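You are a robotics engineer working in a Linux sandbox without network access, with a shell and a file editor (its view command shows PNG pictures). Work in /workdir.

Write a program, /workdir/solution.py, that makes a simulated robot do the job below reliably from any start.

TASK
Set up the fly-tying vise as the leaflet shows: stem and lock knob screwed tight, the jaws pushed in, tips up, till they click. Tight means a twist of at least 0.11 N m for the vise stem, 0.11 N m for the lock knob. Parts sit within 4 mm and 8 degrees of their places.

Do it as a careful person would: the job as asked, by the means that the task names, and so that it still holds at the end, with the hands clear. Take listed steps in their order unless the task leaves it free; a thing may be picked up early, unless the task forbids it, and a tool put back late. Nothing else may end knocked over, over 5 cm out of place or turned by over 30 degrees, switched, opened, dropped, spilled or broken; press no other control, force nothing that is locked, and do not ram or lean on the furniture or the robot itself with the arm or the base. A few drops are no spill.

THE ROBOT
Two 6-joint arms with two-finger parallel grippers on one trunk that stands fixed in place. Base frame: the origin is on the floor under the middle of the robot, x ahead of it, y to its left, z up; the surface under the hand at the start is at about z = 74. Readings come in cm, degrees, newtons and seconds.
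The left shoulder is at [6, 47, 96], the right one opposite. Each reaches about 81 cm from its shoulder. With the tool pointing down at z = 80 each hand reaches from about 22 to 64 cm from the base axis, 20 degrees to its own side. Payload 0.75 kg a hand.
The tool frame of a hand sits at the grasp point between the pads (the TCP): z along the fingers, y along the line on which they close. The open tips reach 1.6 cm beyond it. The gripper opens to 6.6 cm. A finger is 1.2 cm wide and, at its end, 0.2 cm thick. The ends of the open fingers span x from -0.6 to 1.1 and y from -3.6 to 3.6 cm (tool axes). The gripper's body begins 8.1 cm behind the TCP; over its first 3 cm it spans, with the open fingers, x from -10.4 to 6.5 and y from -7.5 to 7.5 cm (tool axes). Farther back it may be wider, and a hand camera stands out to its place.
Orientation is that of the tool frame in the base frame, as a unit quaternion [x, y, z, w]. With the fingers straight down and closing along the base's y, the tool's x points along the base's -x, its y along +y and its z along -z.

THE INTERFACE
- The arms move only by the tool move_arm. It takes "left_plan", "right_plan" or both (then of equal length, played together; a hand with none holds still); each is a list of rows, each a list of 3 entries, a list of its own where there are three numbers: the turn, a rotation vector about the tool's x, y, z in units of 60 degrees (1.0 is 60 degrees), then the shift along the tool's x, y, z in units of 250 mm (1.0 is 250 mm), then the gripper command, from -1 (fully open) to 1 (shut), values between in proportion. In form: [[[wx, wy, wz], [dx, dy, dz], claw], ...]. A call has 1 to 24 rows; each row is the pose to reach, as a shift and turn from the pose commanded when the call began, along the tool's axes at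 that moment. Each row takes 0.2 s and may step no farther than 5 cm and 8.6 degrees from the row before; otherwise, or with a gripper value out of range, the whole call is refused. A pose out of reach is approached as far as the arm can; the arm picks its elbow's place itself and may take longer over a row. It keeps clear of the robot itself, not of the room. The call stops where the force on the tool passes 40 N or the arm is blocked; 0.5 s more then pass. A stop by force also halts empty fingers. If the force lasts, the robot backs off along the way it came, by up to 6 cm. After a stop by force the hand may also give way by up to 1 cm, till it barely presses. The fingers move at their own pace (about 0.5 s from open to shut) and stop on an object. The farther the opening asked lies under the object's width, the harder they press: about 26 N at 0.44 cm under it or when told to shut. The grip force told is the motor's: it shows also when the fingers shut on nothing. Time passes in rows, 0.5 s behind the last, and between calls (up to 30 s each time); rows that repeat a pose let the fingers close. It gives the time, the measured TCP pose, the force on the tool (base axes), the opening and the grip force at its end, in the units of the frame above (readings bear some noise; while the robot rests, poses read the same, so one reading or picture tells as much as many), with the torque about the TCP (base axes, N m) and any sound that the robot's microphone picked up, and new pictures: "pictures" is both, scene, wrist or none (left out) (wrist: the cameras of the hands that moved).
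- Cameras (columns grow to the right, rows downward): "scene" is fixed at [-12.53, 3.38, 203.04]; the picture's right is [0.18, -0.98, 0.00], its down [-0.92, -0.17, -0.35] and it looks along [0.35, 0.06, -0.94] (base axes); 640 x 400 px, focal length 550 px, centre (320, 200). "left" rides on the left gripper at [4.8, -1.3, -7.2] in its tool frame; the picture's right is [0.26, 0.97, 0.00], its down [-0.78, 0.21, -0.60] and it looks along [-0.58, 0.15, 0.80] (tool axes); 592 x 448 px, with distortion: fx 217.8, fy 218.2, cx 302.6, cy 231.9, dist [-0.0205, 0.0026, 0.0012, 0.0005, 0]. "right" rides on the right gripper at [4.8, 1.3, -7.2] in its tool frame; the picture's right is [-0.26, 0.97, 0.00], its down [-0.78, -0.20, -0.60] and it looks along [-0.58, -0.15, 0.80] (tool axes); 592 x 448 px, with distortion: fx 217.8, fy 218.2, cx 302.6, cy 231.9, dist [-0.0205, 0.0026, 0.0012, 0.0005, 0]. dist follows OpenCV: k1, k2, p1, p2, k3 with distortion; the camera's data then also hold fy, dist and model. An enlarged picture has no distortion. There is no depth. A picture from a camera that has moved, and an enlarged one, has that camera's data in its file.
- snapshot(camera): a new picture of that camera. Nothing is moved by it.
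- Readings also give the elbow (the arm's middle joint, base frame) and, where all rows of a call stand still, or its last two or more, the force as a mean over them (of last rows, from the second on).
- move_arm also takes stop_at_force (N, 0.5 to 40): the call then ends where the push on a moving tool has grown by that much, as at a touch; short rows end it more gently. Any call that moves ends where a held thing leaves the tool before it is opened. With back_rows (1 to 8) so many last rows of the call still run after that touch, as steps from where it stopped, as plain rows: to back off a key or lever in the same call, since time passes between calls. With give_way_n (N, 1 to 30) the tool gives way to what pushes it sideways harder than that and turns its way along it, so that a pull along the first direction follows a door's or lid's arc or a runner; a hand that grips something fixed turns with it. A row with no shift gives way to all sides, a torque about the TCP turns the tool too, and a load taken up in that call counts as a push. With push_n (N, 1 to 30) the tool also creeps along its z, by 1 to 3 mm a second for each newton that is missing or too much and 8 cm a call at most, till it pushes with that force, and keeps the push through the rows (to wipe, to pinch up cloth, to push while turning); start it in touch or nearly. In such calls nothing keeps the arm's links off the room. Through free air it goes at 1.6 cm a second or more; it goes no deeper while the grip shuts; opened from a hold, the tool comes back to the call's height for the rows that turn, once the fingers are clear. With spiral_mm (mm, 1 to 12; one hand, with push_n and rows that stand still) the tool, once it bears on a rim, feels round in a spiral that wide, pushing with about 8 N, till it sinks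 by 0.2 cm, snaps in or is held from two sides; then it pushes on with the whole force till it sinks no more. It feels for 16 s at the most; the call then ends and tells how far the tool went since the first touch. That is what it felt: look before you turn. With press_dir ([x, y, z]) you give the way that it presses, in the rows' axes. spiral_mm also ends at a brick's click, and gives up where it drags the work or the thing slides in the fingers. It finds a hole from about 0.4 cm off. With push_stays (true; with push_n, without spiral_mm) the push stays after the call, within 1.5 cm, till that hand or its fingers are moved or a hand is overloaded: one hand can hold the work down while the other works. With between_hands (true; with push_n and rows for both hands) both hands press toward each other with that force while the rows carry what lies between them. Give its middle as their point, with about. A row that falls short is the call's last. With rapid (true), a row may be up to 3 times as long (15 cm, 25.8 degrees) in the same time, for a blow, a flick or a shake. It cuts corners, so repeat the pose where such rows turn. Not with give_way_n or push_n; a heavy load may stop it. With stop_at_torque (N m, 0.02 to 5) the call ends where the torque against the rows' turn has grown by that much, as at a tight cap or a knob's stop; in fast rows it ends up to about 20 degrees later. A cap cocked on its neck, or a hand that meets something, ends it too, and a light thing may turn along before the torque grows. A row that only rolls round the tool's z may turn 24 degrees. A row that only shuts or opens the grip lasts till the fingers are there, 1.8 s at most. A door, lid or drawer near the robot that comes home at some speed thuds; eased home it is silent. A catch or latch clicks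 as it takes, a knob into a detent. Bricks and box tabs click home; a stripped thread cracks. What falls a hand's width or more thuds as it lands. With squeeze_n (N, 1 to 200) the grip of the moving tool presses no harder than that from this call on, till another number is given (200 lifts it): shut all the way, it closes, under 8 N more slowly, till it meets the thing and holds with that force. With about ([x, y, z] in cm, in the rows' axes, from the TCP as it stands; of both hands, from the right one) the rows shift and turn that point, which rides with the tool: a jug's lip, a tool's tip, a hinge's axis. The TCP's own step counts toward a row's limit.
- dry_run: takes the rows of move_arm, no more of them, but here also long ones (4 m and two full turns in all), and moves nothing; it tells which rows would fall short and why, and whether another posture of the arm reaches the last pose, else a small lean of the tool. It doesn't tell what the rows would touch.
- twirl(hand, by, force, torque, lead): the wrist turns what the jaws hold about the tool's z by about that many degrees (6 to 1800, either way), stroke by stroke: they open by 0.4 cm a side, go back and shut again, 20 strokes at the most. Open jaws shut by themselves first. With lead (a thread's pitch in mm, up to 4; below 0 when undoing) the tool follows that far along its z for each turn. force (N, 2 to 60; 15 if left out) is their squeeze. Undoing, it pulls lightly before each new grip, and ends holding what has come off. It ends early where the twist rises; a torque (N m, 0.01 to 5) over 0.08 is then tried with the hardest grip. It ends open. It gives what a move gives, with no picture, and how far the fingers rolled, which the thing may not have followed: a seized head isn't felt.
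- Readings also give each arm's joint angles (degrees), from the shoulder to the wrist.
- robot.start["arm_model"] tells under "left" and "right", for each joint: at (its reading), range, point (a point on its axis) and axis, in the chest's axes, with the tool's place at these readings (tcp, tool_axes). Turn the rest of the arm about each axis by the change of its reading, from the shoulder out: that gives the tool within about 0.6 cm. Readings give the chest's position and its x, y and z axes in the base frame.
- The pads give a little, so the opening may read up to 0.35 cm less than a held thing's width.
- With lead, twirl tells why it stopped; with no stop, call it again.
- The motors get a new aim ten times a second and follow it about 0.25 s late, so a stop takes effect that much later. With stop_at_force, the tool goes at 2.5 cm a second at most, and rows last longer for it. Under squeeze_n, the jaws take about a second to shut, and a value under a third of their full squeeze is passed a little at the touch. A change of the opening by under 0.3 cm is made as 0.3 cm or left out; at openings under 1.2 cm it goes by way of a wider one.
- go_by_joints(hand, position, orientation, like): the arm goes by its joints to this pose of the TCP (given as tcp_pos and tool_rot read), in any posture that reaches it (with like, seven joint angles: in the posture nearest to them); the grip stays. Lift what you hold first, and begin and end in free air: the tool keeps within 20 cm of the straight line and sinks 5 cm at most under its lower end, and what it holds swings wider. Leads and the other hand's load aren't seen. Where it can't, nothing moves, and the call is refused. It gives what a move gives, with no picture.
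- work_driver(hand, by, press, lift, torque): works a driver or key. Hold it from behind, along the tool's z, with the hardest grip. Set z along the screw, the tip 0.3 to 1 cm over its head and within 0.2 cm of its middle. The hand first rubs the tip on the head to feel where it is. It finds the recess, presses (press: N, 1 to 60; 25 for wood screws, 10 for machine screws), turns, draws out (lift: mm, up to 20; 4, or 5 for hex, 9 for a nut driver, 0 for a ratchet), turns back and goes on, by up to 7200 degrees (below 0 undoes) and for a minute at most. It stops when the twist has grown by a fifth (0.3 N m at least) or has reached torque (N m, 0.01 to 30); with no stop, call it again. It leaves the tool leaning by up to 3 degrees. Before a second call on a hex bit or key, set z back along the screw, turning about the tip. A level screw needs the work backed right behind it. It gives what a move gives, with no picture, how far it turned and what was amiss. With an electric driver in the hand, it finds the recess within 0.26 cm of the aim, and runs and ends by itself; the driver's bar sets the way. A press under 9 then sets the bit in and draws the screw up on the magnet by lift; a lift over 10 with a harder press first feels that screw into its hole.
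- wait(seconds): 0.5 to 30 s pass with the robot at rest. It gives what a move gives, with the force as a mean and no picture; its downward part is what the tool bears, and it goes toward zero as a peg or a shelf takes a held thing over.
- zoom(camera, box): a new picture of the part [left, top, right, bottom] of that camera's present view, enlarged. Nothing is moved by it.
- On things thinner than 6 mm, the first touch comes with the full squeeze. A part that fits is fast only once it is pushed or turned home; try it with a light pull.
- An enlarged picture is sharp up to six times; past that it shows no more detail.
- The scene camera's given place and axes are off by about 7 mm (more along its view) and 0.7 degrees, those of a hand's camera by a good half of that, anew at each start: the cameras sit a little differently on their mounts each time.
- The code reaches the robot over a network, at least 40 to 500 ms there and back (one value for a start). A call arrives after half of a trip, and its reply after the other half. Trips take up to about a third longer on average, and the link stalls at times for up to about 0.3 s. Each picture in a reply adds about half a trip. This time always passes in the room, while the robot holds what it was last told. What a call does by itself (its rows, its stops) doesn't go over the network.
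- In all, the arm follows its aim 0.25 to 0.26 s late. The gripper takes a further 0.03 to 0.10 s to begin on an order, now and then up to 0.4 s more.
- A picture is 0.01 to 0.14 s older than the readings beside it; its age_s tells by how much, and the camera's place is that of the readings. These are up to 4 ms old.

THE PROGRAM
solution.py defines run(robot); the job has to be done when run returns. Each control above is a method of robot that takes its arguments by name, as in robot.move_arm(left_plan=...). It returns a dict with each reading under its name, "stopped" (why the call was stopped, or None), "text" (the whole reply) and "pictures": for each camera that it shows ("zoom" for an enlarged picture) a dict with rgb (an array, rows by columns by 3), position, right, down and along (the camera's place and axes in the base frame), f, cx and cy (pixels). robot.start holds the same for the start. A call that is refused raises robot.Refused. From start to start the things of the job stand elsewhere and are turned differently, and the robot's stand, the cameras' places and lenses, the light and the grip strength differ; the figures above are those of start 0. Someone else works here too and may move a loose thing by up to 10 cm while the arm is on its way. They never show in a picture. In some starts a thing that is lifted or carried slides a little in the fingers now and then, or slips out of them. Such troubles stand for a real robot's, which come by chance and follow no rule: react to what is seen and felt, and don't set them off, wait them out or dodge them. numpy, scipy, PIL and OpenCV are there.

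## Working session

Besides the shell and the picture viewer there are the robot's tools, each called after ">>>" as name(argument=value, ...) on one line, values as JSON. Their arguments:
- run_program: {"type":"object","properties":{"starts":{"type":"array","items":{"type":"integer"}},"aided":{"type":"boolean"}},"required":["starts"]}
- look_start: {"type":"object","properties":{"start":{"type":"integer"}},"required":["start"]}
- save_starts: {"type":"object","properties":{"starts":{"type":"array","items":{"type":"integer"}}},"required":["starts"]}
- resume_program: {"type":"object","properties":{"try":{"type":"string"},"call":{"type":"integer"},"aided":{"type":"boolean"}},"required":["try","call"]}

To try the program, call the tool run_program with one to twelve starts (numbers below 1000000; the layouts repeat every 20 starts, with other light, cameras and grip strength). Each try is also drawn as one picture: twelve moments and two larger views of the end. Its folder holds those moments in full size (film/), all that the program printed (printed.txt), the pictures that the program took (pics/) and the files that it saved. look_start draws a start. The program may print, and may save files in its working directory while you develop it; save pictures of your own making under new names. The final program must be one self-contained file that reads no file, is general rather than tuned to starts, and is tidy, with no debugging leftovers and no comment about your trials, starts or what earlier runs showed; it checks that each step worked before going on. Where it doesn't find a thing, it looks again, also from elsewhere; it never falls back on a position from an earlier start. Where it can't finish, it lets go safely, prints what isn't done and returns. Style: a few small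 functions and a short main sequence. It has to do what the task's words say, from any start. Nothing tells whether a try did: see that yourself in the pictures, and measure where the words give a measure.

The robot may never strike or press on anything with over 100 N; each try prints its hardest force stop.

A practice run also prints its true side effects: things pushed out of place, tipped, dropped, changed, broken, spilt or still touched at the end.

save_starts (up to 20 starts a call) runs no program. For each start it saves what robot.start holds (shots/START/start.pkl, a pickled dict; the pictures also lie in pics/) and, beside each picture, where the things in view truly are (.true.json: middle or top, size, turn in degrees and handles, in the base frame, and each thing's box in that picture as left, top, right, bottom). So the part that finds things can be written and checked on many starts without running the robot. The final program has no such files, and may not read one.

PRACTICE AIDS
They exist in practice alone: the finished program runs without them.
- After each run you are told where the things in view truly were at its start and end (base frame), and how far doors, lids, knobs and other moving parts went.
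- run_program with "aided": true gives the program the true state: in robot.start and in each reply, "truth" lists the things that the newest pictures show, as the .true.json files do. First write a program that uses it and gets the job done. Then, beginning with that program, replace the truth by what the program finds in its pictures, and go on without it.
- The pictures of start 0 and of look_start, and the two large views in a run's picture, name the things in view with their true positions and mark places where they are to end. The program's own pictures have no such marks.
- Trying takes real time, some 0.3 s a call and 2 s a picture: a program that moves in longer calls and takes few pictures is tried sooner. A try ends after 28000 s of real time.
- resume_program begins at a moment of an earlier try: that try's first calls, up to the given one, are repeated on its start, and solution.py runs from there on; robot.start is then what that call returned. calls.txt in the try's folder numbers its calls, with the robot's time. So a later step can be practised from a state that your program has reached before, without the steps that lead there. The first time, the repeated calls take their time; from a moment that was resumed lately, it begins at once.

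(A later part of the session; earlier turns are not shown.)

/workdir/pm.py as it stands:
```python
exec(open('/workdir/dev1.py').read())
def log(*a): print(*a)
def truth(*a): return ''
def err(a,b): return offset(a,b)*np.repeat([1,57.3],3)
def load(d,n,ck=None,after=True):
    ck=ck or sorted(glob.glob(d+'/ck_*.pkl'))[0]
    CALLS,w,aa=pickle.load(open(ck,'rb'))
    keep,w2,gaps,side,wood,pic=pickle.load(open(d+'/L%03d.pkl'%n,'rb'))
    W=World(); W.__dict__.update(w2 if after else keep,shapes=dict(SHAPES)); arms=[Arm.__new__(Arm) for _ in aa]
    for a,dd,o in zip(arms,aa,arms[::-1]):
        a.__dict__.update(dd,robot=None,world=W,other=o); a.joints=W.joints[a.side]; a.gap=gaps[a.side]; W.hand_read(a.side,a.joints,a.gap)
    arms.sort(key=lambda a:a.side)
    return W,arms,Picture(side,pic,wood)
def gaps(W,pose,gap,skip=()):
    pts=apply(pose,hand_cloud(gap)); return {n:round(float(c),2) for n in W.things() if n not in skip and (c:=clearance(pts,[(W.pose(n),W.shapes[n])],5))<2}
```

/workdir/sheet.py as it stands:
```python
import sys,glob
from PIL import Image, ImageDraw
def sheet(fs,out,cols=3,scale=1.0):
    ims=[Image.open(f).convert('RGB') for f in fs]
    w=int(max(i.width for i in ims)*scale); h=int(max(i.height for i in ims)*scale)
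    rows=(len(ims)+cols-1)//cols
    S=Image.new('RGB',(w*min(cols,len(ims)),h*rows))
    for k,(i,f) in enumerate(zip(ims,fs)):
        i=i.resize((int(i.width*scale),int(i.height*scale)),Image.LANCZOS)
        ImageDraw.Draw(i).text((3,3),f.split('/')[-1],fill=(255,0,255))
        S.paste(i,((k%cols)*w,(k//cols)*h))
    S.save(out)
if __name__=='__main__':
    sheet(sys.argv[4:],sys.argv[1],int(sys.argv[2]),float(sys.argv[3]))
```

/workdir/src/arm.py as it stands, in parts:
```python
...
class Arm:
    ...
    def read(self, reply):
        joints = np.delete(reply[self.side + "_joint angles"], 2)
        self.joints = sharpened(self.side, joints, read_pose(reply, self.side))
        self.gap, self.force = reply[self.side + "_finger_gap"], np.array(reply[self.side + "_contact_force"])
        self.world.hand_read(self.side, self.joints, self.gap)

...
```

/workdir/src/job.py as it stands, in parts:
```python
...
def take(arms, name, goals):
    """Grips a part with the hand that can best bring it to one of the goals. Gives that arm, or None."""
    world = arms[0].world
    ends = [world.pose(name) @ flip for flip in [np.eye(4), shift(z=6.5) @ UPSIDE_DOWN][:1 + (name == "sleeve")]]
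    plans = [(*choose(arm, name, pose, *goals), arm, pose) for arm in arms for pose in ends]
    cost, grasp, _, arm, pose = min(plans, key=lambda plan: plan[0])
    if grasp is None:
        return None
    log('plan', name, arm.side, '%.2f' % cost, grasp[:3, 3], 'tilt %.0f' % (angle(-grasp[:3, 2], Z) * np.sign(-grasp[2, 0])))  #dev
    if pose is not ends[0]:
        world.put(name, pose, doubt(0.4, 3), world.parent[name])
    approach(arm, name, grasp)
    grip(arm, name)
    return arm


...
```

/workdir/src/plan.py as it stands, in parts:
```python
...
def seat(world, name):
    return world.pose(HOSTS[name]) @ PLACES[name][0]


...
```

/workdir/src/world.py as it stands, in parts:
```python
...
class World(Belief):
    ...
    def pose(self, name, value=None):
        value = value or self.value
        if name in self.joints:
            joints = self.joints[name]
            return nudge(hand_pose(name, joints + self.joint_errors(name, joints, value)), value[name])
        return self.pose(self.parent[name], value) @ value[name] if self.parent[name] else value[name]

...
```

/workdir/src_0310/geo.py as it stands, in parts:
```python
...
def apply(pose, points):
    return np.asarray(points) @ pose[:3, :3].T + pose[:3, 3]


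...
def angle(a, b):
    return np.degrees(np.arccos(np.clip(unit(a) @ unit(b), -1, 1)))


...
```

>>> run_program(starts=[7,9,13,18], aided=true)

```text
start 7: the program ran to its end; ended at 1107 s after 593 calls; force stops 0; side effects: vise head is still touched; picture: runs/037_start7/film.png
truly, at the start (base frame, cm): vise pedestal middle [40.3, 18.3, 75.4], turned -11.0 degrees; clippings dish middle [31.6, 43.1, 75.8], turned 31.0 degrees; spacer sleeve middle [34.5, -8.5, 78.0], turned -75.0 degrees; bobbin cradle middle [36.2, 34.1, 76.9], turned 175.0 degrees; rotary head middle [36.5, -1.3, 75.9], turned 78.0 degrees; vise stem middle [43.4, -9.7, 83.8], turned -92.0 degrees; lock knob middle [35.6, -14.9, 75.2], turned 175.0 degrees; vise jaws middle [42.9, 41.3, 77.2], turned 75.0 degrees; vise stem board middle [39.6, -4.5, 75.0], turned -92.0 degrees; leaflet middle [64.6, 15.3, 87.3], turned -81.0 degrees; vise jaws board middle [36.9, 42.4, 74.9], turned -94.0 degrees
truly, at the end (base frame, cm): vise pedestal middle [40.4, 18.5, 75.4], turned -10.0 degrees; clippings dish middle [40.6, 18.4, 79.6], turned -9.0 degrees; spacer sleeve middle [44.3, 17.8, 83.9], turned -77.0 degrees; bobbin cradle middle [42.4, 23.6, 89.3], turned -72.0 degrees; rotary head middle [44.9, 19.1, 91.4], turned 1.0 degrees; vise stem middle [44.3, 17.8, 84.6], turned -100.0 degrees; lock knob middle [44.3, 17.8, 93.3], turned 14.0 degrees; vise jaws middle [38.2, 19.0, 92.0], turned -19.0 degrees; leaflet middle [64.6, 15.3, 87.3], turned -81.0 degrees; vise stem board middle [39.2, -5.3, 75.0], turned -92.0 degrees; vise jaws board middle [36.9, 42.4, 74.9], turned -94.0 degrees
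TROUBLE a move was refused: row 1 steps farther than a row can; nothing moved
TROUBLE the right arm was stopped: stopped in row 4 (right hand): the arm was blocked; the commanded pose is now the measured one
TROUBLE a move was refused: row 1 steps farther than a row can; nothing moved
TROUBLE the right arm was stopped: stopped in row 4 (right hand): the arm was blocked; the commanded pose is now the measured one
TROUBLE there is no free way for the left arm
TROUBLE there is no free way for the left arm
TROUBLE there is no free way for the left arm
Stopped: there is no free way for the left arm. Not done: setting the dish and the cradle straight.
wall 1541 cpu 174

start 9: the program ran to its end; ended at 1066 s after 667 calls; force stops 0; side effects: none; picture: runs/037_start9/film.png
truly, at the start (base frame, cm): vise pedestal middle [52.4, 16.7, 75.4], turned -74.0 degrees; clippings dish middle [39.1, 46.8, 75.8], turned -75.0 degrees; spacer sleeve middle [36.3, -6.1, 78.0], turned 104.0 degrees; bobbin cradle middle [50.3, 32.9, 76.1], turned -165.0 degrees; rotary head middle [41.0, -5.1, 75.9], turned 101.0 degrees; vise stem middle [50.0, -11.1, 83.8], turned -75.0 degrees; lock knob middle [42.4, -12.9, 75.5], turned 91.0 degrees; vise jaws middle [45.7, 46.1, 77.2], turned 87.0 degrees; vise stem board middle [44.8, -7.3, 75.0], turned -75.0 degrees; vise jaws board middle [39.8, 45.1, 74.9], turned -75.0 degrees; leaflet middle [71.8, 16.1, 87.3], turned -90.0 degrees
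truly, at the end (base frame, cm): vise pedestal middle [49.0, 18.6, 75.4], turned -89.0 degrees; clippings dish middle [49.0, 18.3, 79.6], turned -90.0 degrees; spacer sleeve middle [49.0, 14.6, 83.9], turned 111.0 degrees; bobbin cradle middle [53.6, 18.7, 89.3], turned -138.0 degrees; rotary head middle [50.4, 14.3, 91.4], turned 71.0 degrees; vise stem middle [49.0, 14.6, 84.6], turned -90.0 degrees; lock knob middle [49.6, 15.3, 93.6], turned 120.0 degrees; vise jaws middle [45.7, 46.1, 77.2], turned 87.0 degrees; vise jaws board middle [39.8, 45.1, 74.9], turned -75.0 degrees
TROUBLE the grip on the stem has slipped
TROUBLE the knob has not stayed in its seat
TROUBLE not found: knob
TROUBLE not found: knob
TROUBLE not found: knob
TROUBLE there is no way to take the knob
TROUBLE not found: knob
Stopped: not found: knob. Not done: knob, jaws.
wall 1152 cpu 176

start 13: the program ran to its end; ended at 901 s after 603 calls; force stops 0; side effects: none; picture: runs/037_start13/film.png
truly, at the start (base frame, cm): vise pedestal middle [35.5, 14.6, 75.4], turned 100.0 degrees; clippings dish middle [52.6, 36.4, 75.4], turned 179.0 degrees; spacer sleeve middle [32.6, 0.4, 77.2], turned 41.0 degrees; bobbin cradle middle [32.4, 36.9, 77.2], turned -78.0 degrees; rotary head middle [37.8, -6.9, 75.9], turned 77.0 degrees; vise stem middle [44.7, -15.3, 83.8], turned -92.0 degrees; lock knob middle [35.7, -16.0, 75.5], turned -92.0 degrees; vise jaws middle [44.5, 38.9, 77.2], turned 88.0 degrees; vise stem board middle [40.9, -10.2, 75.0], turned -92.0 degrees; vise jaws board middle [38.5, 38.2, 74.9], turned -78.0 degrees; leaflet middle [66.4, 5.1, 87.3], turned -83.0 degrees
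truly, at the end (base frame, cm): vise pedestal middle [35.6, 14.8, 75.4], turned 99.0 degrees; clippings dish middle [35.6, 15.0, 79.5], turned 100.0 degrees; spacer sleeve middle [35.0, 18.7, 83.9], turned 37.0 degrees; bobbin cradle middle [31.0, 14.1, 89.4], turned 49.0 degrees; rotary head middle [33.6, 18.8, 91.4], turned -93.0 degrees; vise stem middle [35.0, 18.7, 84.6], turned 12.0 degrees; lock knob middle [36.8, 11.8, 79.8], turned 134.0 degrees; vise jaws middle [44.5, 38.8, 77.2], turned 91.0 degrees; vise jaws board middle [38.5, 38.2, 74.9], turned -78.0 degrees
TROUBLE the knob has not stayed in its seat
TROUBLE not found: knob
TROUBLE not found: knob
TROUBLE not found: knob
TROUBLE not found: knob
TROUBLE not found: knob
Stopped: not found: knob. Not done: knob, jaws.
wall 987 cpu 148

start 18: the program ran to its end; ended at 786 s after 466 calls; force stops 0; side effects: none; picture: runs/037_start18/film.png
truly, at the start (base frame, cm): vise pedestal middle [42.7, 1.1, 75.4], turned -178.0 degrees; clippings dish middle [41.1, 28.3, 75.8], turned -90.0 degrees; spacer sleeve middle [50.2, -11.7, 78.0], turned 12.0 degrees; bobbin cradle middle [41.5, 14.1, 76.5], turned 144.0 degrees; rotary head middle [43.2, -16.5, 75.9], turned 75.0 degrees; vise stem middle [50.1, -24.9, 83.8], turned -92.0 degrees; lock knob middle [39.8, -24.0, 75.5], turned -17.0 degrees; vise jaws middle [47.3, 26.0, 77.2], turned 75.0 degrees; vise stem board middle [46.2, -19.8, 75.0], turned -92.0 degrees; vise jaws board middle [41.3, 26.5, 74.9], turned -90.0 degrees; leaflet middle [65.8, 6.6, 87.3], turned -90.0 degrees
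truly, at the end (base frame, cm): vise pedestal middle [40.7, 0.9, 75.4], turned 150.0 degrees; clippings dish middle [40.3, 0.7, 79.6], turned 146.0 degrees; spacer sleeve middle [37.2, 2.8, 83.9], turned 2.0 degrees; bobbin cradle middle [38.7, -3.1, 89.3], turned 105.0 degrees; rotary head middle [36.2, 1.9, 91.4], turned -42.0 degrees; vise stem middle [37.2, 2.8, 84.6], turned -120.0 degrees; lock knob middle [37.2, 2.8, 93.3], turned 173.0 degrees; vise jaws middle [42.4, -0.6, 92.0], turned -115.0 degrees; vise jaws board middle [41.3, 26.5, 74.9], turned -90.0 degrees; vise stem board middle [46.0, -19.9, 75.0], turned -93.0 degrees
Stopped: there is no free way for the right arm. Not done: setting the dish and the cradle straight.
wall 1061 cpu 124
```

```bash
cd /workdir; for s in 9 13; do echo == $s; sed -n '/plan knob/,/not found/p' runs/037_start$s/log.txt | grep -v 'CHECKP\|discover \(leaf\|stem b\|jaws b\)' | sed -e 's/TRUE ped ([^;]*; /ped(/' | cut -c1-215 | head -48; done
```

```text
== 9
[283 489s] plan knob left 4.20 [0.   1.01 1.59] tilt -50
[288 505s] look left knob knob 0.34 0.31 |stem board -0.16 moved [ 0.05 -0.13  0.08  0.88  1.81 -0.78]
[290 508s] look left knob knob 0.34 0.28 moved [ 0.02  0.03  0.32 -5.05  2.66  4.29]
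[295 517s] grip knob 2.24 [-0.67  0.04  1.86]
[297 518s] look left knob knob 0.62 0.57 0.50 |stem board -0.13 moved [-0.  0.  0. -0. -0. -0.]
[300 527s] look right knob knob 0.17 0.05 |head 0.16 0.15 |dish -0.08 |cradle 0.16 |sleeve -0.21 |stem 0.47 moved [-0.13 -0.35 -0.05  2.83  3.39 -8.08]
[301 527s] look left knob knob 0.24 0.20 |head 0.22 0.14 |pedestal -0.24 |stem board 0.08 |dish -0.03 moved [ 0.07  0.03  0.11 -0.32 -0.21  0.36]
[303 530s] look right knob knob 0.04 |head 0.32 0.33 0.31 moved [ 0.12  0.05 -0.05  0.56  0.57  0.34]
[304 530s] look left knob knob 0.40 0.28 |head 0.24 0.21 moved [-0.17  0.04  0.15  0.13 -7.54  0.44]
[307 538s] look right knob knob 0.19 0.10 |head 0.23 0.18 moved [-0.29  0.03  0.02  2.14  3.45 -6.53]
[308 538s] look left knob knob 0.27 0.16 |head 0.33 0.27 moved [-0.22  0.03  0.17  0.15 -7.84 -0.18]
[308 538s] peck knob [ 0.06  0.21 -0.   -0.53  0.27 -0.16] sunk 0.30 trim [0. 0. 0.] [-2.4, 1.5, 7.2]  ped(-89.0) knob [ 0.4  -0.24 20.1 ] yaw 14 tilt 8
[313 548s] look right knob knob 0.88 0.88 0.75 |head 0.25 0.26 moved [-0.03 -0.02 -0.06  0.27  0.09 -0.02]
[313 548s] TROUBLE the knob has not stayed in its seat
[319 561s] look left pedestal pedestal -0.12 |stem 0.34 0.66 moved [-0.3  -0.04 -0.24 -0.31 -0.1  -0.28]
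[320 561s] look right pedestal pedestal -0.22 |stem 0.32 0.40 0.61 moved [-0.11  0.48 -0.19 -0.34 -0.08  0.45]
[320 561s] discover knob [-0.5] ('pedestal', array([49.44, 14.1 , 93.29, -0.05, -0.25, 99.28])) {'knob': ([49.6, 15.3, 93.6], 120.0, 52)}
[324 568s] look left pedestal pedestal 0.08 |stem 0.33 0.61 0.51 moved [ 0.04  0.14 -0.16 -0.03 -0.01 -0.3 ]
[325 568s] look right pedestal pedestal 0.02 |stem 0.39 0.41 0.31 moved [-0.48  0.24 -0.07 -0.15 -0.42 -0.25]
[325 568s] discover knob [-0.5] ('pedestal', array([ 49.41,  14.3 ,  93.14,  -0.33,   0.24, 100.03])) {'knob': ([49.6, 15.3, 93.6], 120.0, 52)}
[330 579s] look left pedestal pedestal 0.08 |stem 0.29 moved [-0.51 -0.09 -0.09  0.25 -0.33  0.46]
[331 579s] look right pedestal pedestal 0.02 |stem 0.56 0.57 0.60 moved [-0.08  0.16 -0.08 -0.15  0.13 -0.15]
[331 579s] discover knob [-0.5] ('pedestal', array([49.48, 14.3 , 93.59, -0.44,  0.35, 93.09])) {'knob': ([49.6, 15.3, 93.6], 120.0, 52)}
[339 594s] discover jaws [-0.25, -0.05, -0.22, -0.21, -0.1, -0.14] ('table', array([ 25.33,  50.77,  74.9 ,  61.53, -80.19, -80.19])) {'jaws': ([45.7, 46.1, 77.2], 87.0, 90)}
[339 594s] discover knob [-0.32] ('pedestal', array([49.52, 14.49, 93.05, -1.92,  1.1 , 91.66])) {'knob': ([49.6, 15.3, 93.6], 120.0, 52)}
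[359 620s] discover knob [0.0, 0.0, 0.0, 0.0, 0.0, 0.0, -0.35] ('table', array([80.53, 56.52, 74.14,  0.  ,  0.  ,  0.  ])) {'knob': ([49.6, 15.3, 93.6], 120.0, 52)}
[379 649s] discover knob [-0.8] ('pedestal', array([49.48, 14.3 , 93.59, -0.44,  0.35, 93.09])) {'knob': ([49.6, 15.3, 93.6], 120.0, 52)}
[399 677s] discover knob [0.0, 0.0, 0.0, 0.0, 0.0, 0.0, -0.44] ('table', array([  76.53,   61.99,   75.33, -110.41,   29.58,  110.41])) {'knob': ([49.6, 15.3, 93.6], 120.0, 52)}
[399 677s] TROUBLE not found: knob
== 13
[239 399s] plan knob right 2.11 [ 0.26 -0.98  1.59] tilt -50
[244 415s] look right knob knob 0.40 0.39 0.41 |stem board -0.23 moved [ 0.19  0.11  0.05  0.55  0.88 -0.76]
[246 417s] look right knob knob 0.36 0.35 0.31 |stem board -0.22 moved [ 0.21 -0.    0.    0.11  0.44 -0.02]
[248 420s] grip knob 2.23 [-0.56 -0.04  1.71]
[250 421s] look right knob knob 0.33 0.23 |stem board -0.13 moved [ 0.09 -0.02  0.28 -0.98  0.19 -1.57]
[253 430s] look left knob knob 0.15 0.14 |head 0.38 0.39 0.39 |pedestal -0.17 |stem board 0.27 |dish 0.14 |cradle 0.36 |sleeve -0.15 |stem 0.32 moved [-0.24 -0.17  0.07  0.24  0.36 -1.15]
[254 430s] look right knob knob 0.36 0.31 |head 0.06 |pedestal -0.28 |jaws board 0.30 |dish -0.10 |cradle 0.22 moved [-0.03 -0.04  0.08  0.45 -0.34  0.32]
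[256 434s] look left knob knob 0.09 |head 0.36 0.29 moved [-0.17 -0.02 -0.15  0.04  0.48 -0.11]
[257 434s] look right knob knob 0.39 0.32 |head 0.09 moved [-0.08  0.01  0.12 -0.9   0.49  0.27]
[259 438s] look left knob knob 0.21 0.17 |head 0.32 0.35 0.32 moved [-0.33  0.04  0.05  0.25 -0.15 -0.26]
[260 438s] look right knob knob 0.42 0.33 0.32 |head 0.07 moved [-0.06 -0.02  0.1   0.45 -0.64 -0.19]
[260 438s] peck knob [ 0.24 -0.01  0.07 -0.68  0.44  0.17] sunk 0.23 trim [0. 0. 0.] [-2.1, -1.0, 9.9]  ped(99.0) knob [ 0.38  0.17 20.2 ] yaw -26 tilt 0
[262 443s]    ! move_arm None ['right hand out of reach, approached as far as the arm can: row 1 (row 1: the arm is stretched; short by 0.0 cm and 3.0 degrees)']
[267 455s] look right knob knob 1.00 0.82 0.86 |head 0.23 0.21 moved [-0.1  -0.08  0.06  0.32 -0.55 -0.07]
[267 455s] TROUBLE the knob has not stayed in its seat
[273 468s] look left pedestal pedestal -0.05 moved [ 0.2  -0.03 -0.    0.13  0.22  0.02]
[274 468s] look right pedestal pedestal -0.05 |stem 0.42 0.57 moved [-0.03 -0.08 -0.02 -0.07 -0.03  0.25]
[274 468s] discover knob [-0.5] ('pedestal', array([ 35.18,  18.69,  93.02,   0.11,   0.11, -77.52])) {'knob': ([36.8, 11.8, 79.8], 134.0, 48)}
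[278 476s] look left pedestal pedestal -0.08 |stem 0.47 0.31 moved [ 0.02 -0.11 -0.14  0.13 -0.05  0.11]
[279 476s] look right pedestal pedestal 0.02 |stem 0.35 moved [-0.71  0.16 -0.04 -0.36 -0.64  0.11]
[279 476s] discover knob [-0.5] ('pedestal', array([ 35.17,  18.72,  93.81,   0.13,   0.16, -78.43])) {'knob': ([36.8, 11.8, 79.8], 134.0, 48)}
[283 486s] look left pedestal pedestal -0.03 |stem 0.12 0.27 moved [-0.22 -0.48  0.09  0.51 -0.02 -0.01]
[284 486s] look right pedestal pedestal -0.18 |stem 0.51 0.49 0.54 moved [-0.13  0.08  0.04 -0.05 -0.13  0.14]
[284 486s] discover knob [-0.33] ('pedestal', array([ 35.19,  18.37,  94.63,   0.81,   0.47, -79.59])) {'knob': ([36.8, 11.8, 79.8], 134.0, 48)}
[292 501s] discover jaws [0.07, 0.05, -0.08, -0.24, -0.01, -0.17] ('table', array([ 45.67,  34.47,  76.57,  -1.04,  -0.58, 102.87])) {'jaws': ([44.5, 38.8, 77.2], 91.0, 90)}
[292 501s] discover knob [-0.75] ('pedestal', array([ 35.19,  18.37,  94.63,   0.81,   0.47, -79.59])) {'knob': ([36.8, 11.8, 79.8], 134.0, 48)}
[312 527s] discover knob [-0.5] ('pedestal', array([ 35.19,  18.37,  94.63,   0.81,   0.47, -79.59])) {'knob': ([36.8, 11.8, 79.8], 134.0, 48)}
[332 554s] discover knob [-0.75] ('pedestal', array([ 35.19,  18.37,  94.63,   0.81,   0.47, -79.59])) {'knob': ([36.8, 11.8, 79.8], 134.0, 48)}
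[352 580s] discover knob [-0.49] ('pedestal', array([ 35.19,  18.37,  94.63,   0.81,   0.47, -79.59])) {'knob': ([36.8, 11.8, 79.8], 134.0, 48)}
[352 580s] TROUBLE not found: knob
```

```bash
cd /workdir; cat > t_b.py <<'E'
exec(open('/workdir/pm.py').read())
import re
for d in sorted(glob.glob('runs/03[347]*')):
    for l in open(d+'/log.txt'):
        if 'peck knob' in l:
            n=int(l[1:].split()[0]); W,_,_=load(d,n); P=W.pose('pedestal'); H=W.pose('head')
            k=W.pose('knob')[:3,3]; top=apply(H,2.75*Z)
            print(d[5:],n,'vs stem',P[:3,:3].T@(k-seat(W,'knob')[:3,3]) if 0 else P[:3,:3].T@(k-apply(W.pose('stem'),17.35*Z)),'vs head',P[:3,:3].T@(k-top),'tilt %.0f'%angle(W.pose('knob')[:3,2],Z),l[l.index(') knob')+1:].strip())
E
timeout 200 python3 t_b.py; python3 sheet.py s1.jpg 4 0.45 runs/037_start9/L30[3478]*.jpg runs/037_start13/L25[679]*.jpg runs/037_start13/L260*.jpg
```

```text
033_start11 294 vs stem [-0.08 -0.05  0.09] vs head [-0.09  0.01  0.05] tilt 1 knob [ 0.09  0.01 19.9 ] yaw 133 tilt 0
033_start15 299 vs stem [-0.19 -0.05  0.31] vs head [-0.22 -0.08  0.32] tilt 0 knob [-0.17 -0.05 20.2 ] yaw 43 tilt 2
033_start15 302 vs stem [-0.21  0.02  0.27] vs head [-0.25 -0.01  0.27] tilt 1 knob [-0.17 -0.05 20.1 ] yaw 43 tilt 2
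033_start15 309 vs stem [-0.04  0.14 -0.01] vs head [-0.07  0.1  -0.  ] tilt 1 knob [ 0.    0.05 19.9 ] yaw 43 tilt 0
034_start0 286 vs stem [-0.02 -0.08 -0.  ] vs head [-0.02 -0.02  0.05] tilt 0 knob [-0.04 -0.04 19.9 ] yaw -163 tilt 0
034_start4 311 vs stem [-0.07  0.13 -0.28] vs head [-0.11  0.22 -0.18] tilt 1 knob [-0.  -0.  19.9] yaw 83 tilt 0
037_start13 260 vs stem [0.12 0.21 0.07] vs head [0.12 0.14 0.03] tilt 1 knob [ 0.38  0.17 20.2 ] yaw -26 tilt 0
037_start18 274 vs stem [ 0.02 -0.03 -0.01] vs head [-0.01 -0.02  0.04] tilt 0 knob [-0.   -0.01 19.9 ] yaw -77 tilt 0
037_start7 272 vs stem [-0.   0.1 -0. ] vs head [-0.03  0.04  0.03] tilt 0 knob [-0.06 -0.01 19.9 ] yaw -135 tilt 0
037_start9 308 vs stem [ 0.21 -0.06 -0.01] vs head [ 0.22 -0.14  0.02] tilt 1 knob [ 0.4  -0.24 20.1 ] yaw 14 tilt 8
```

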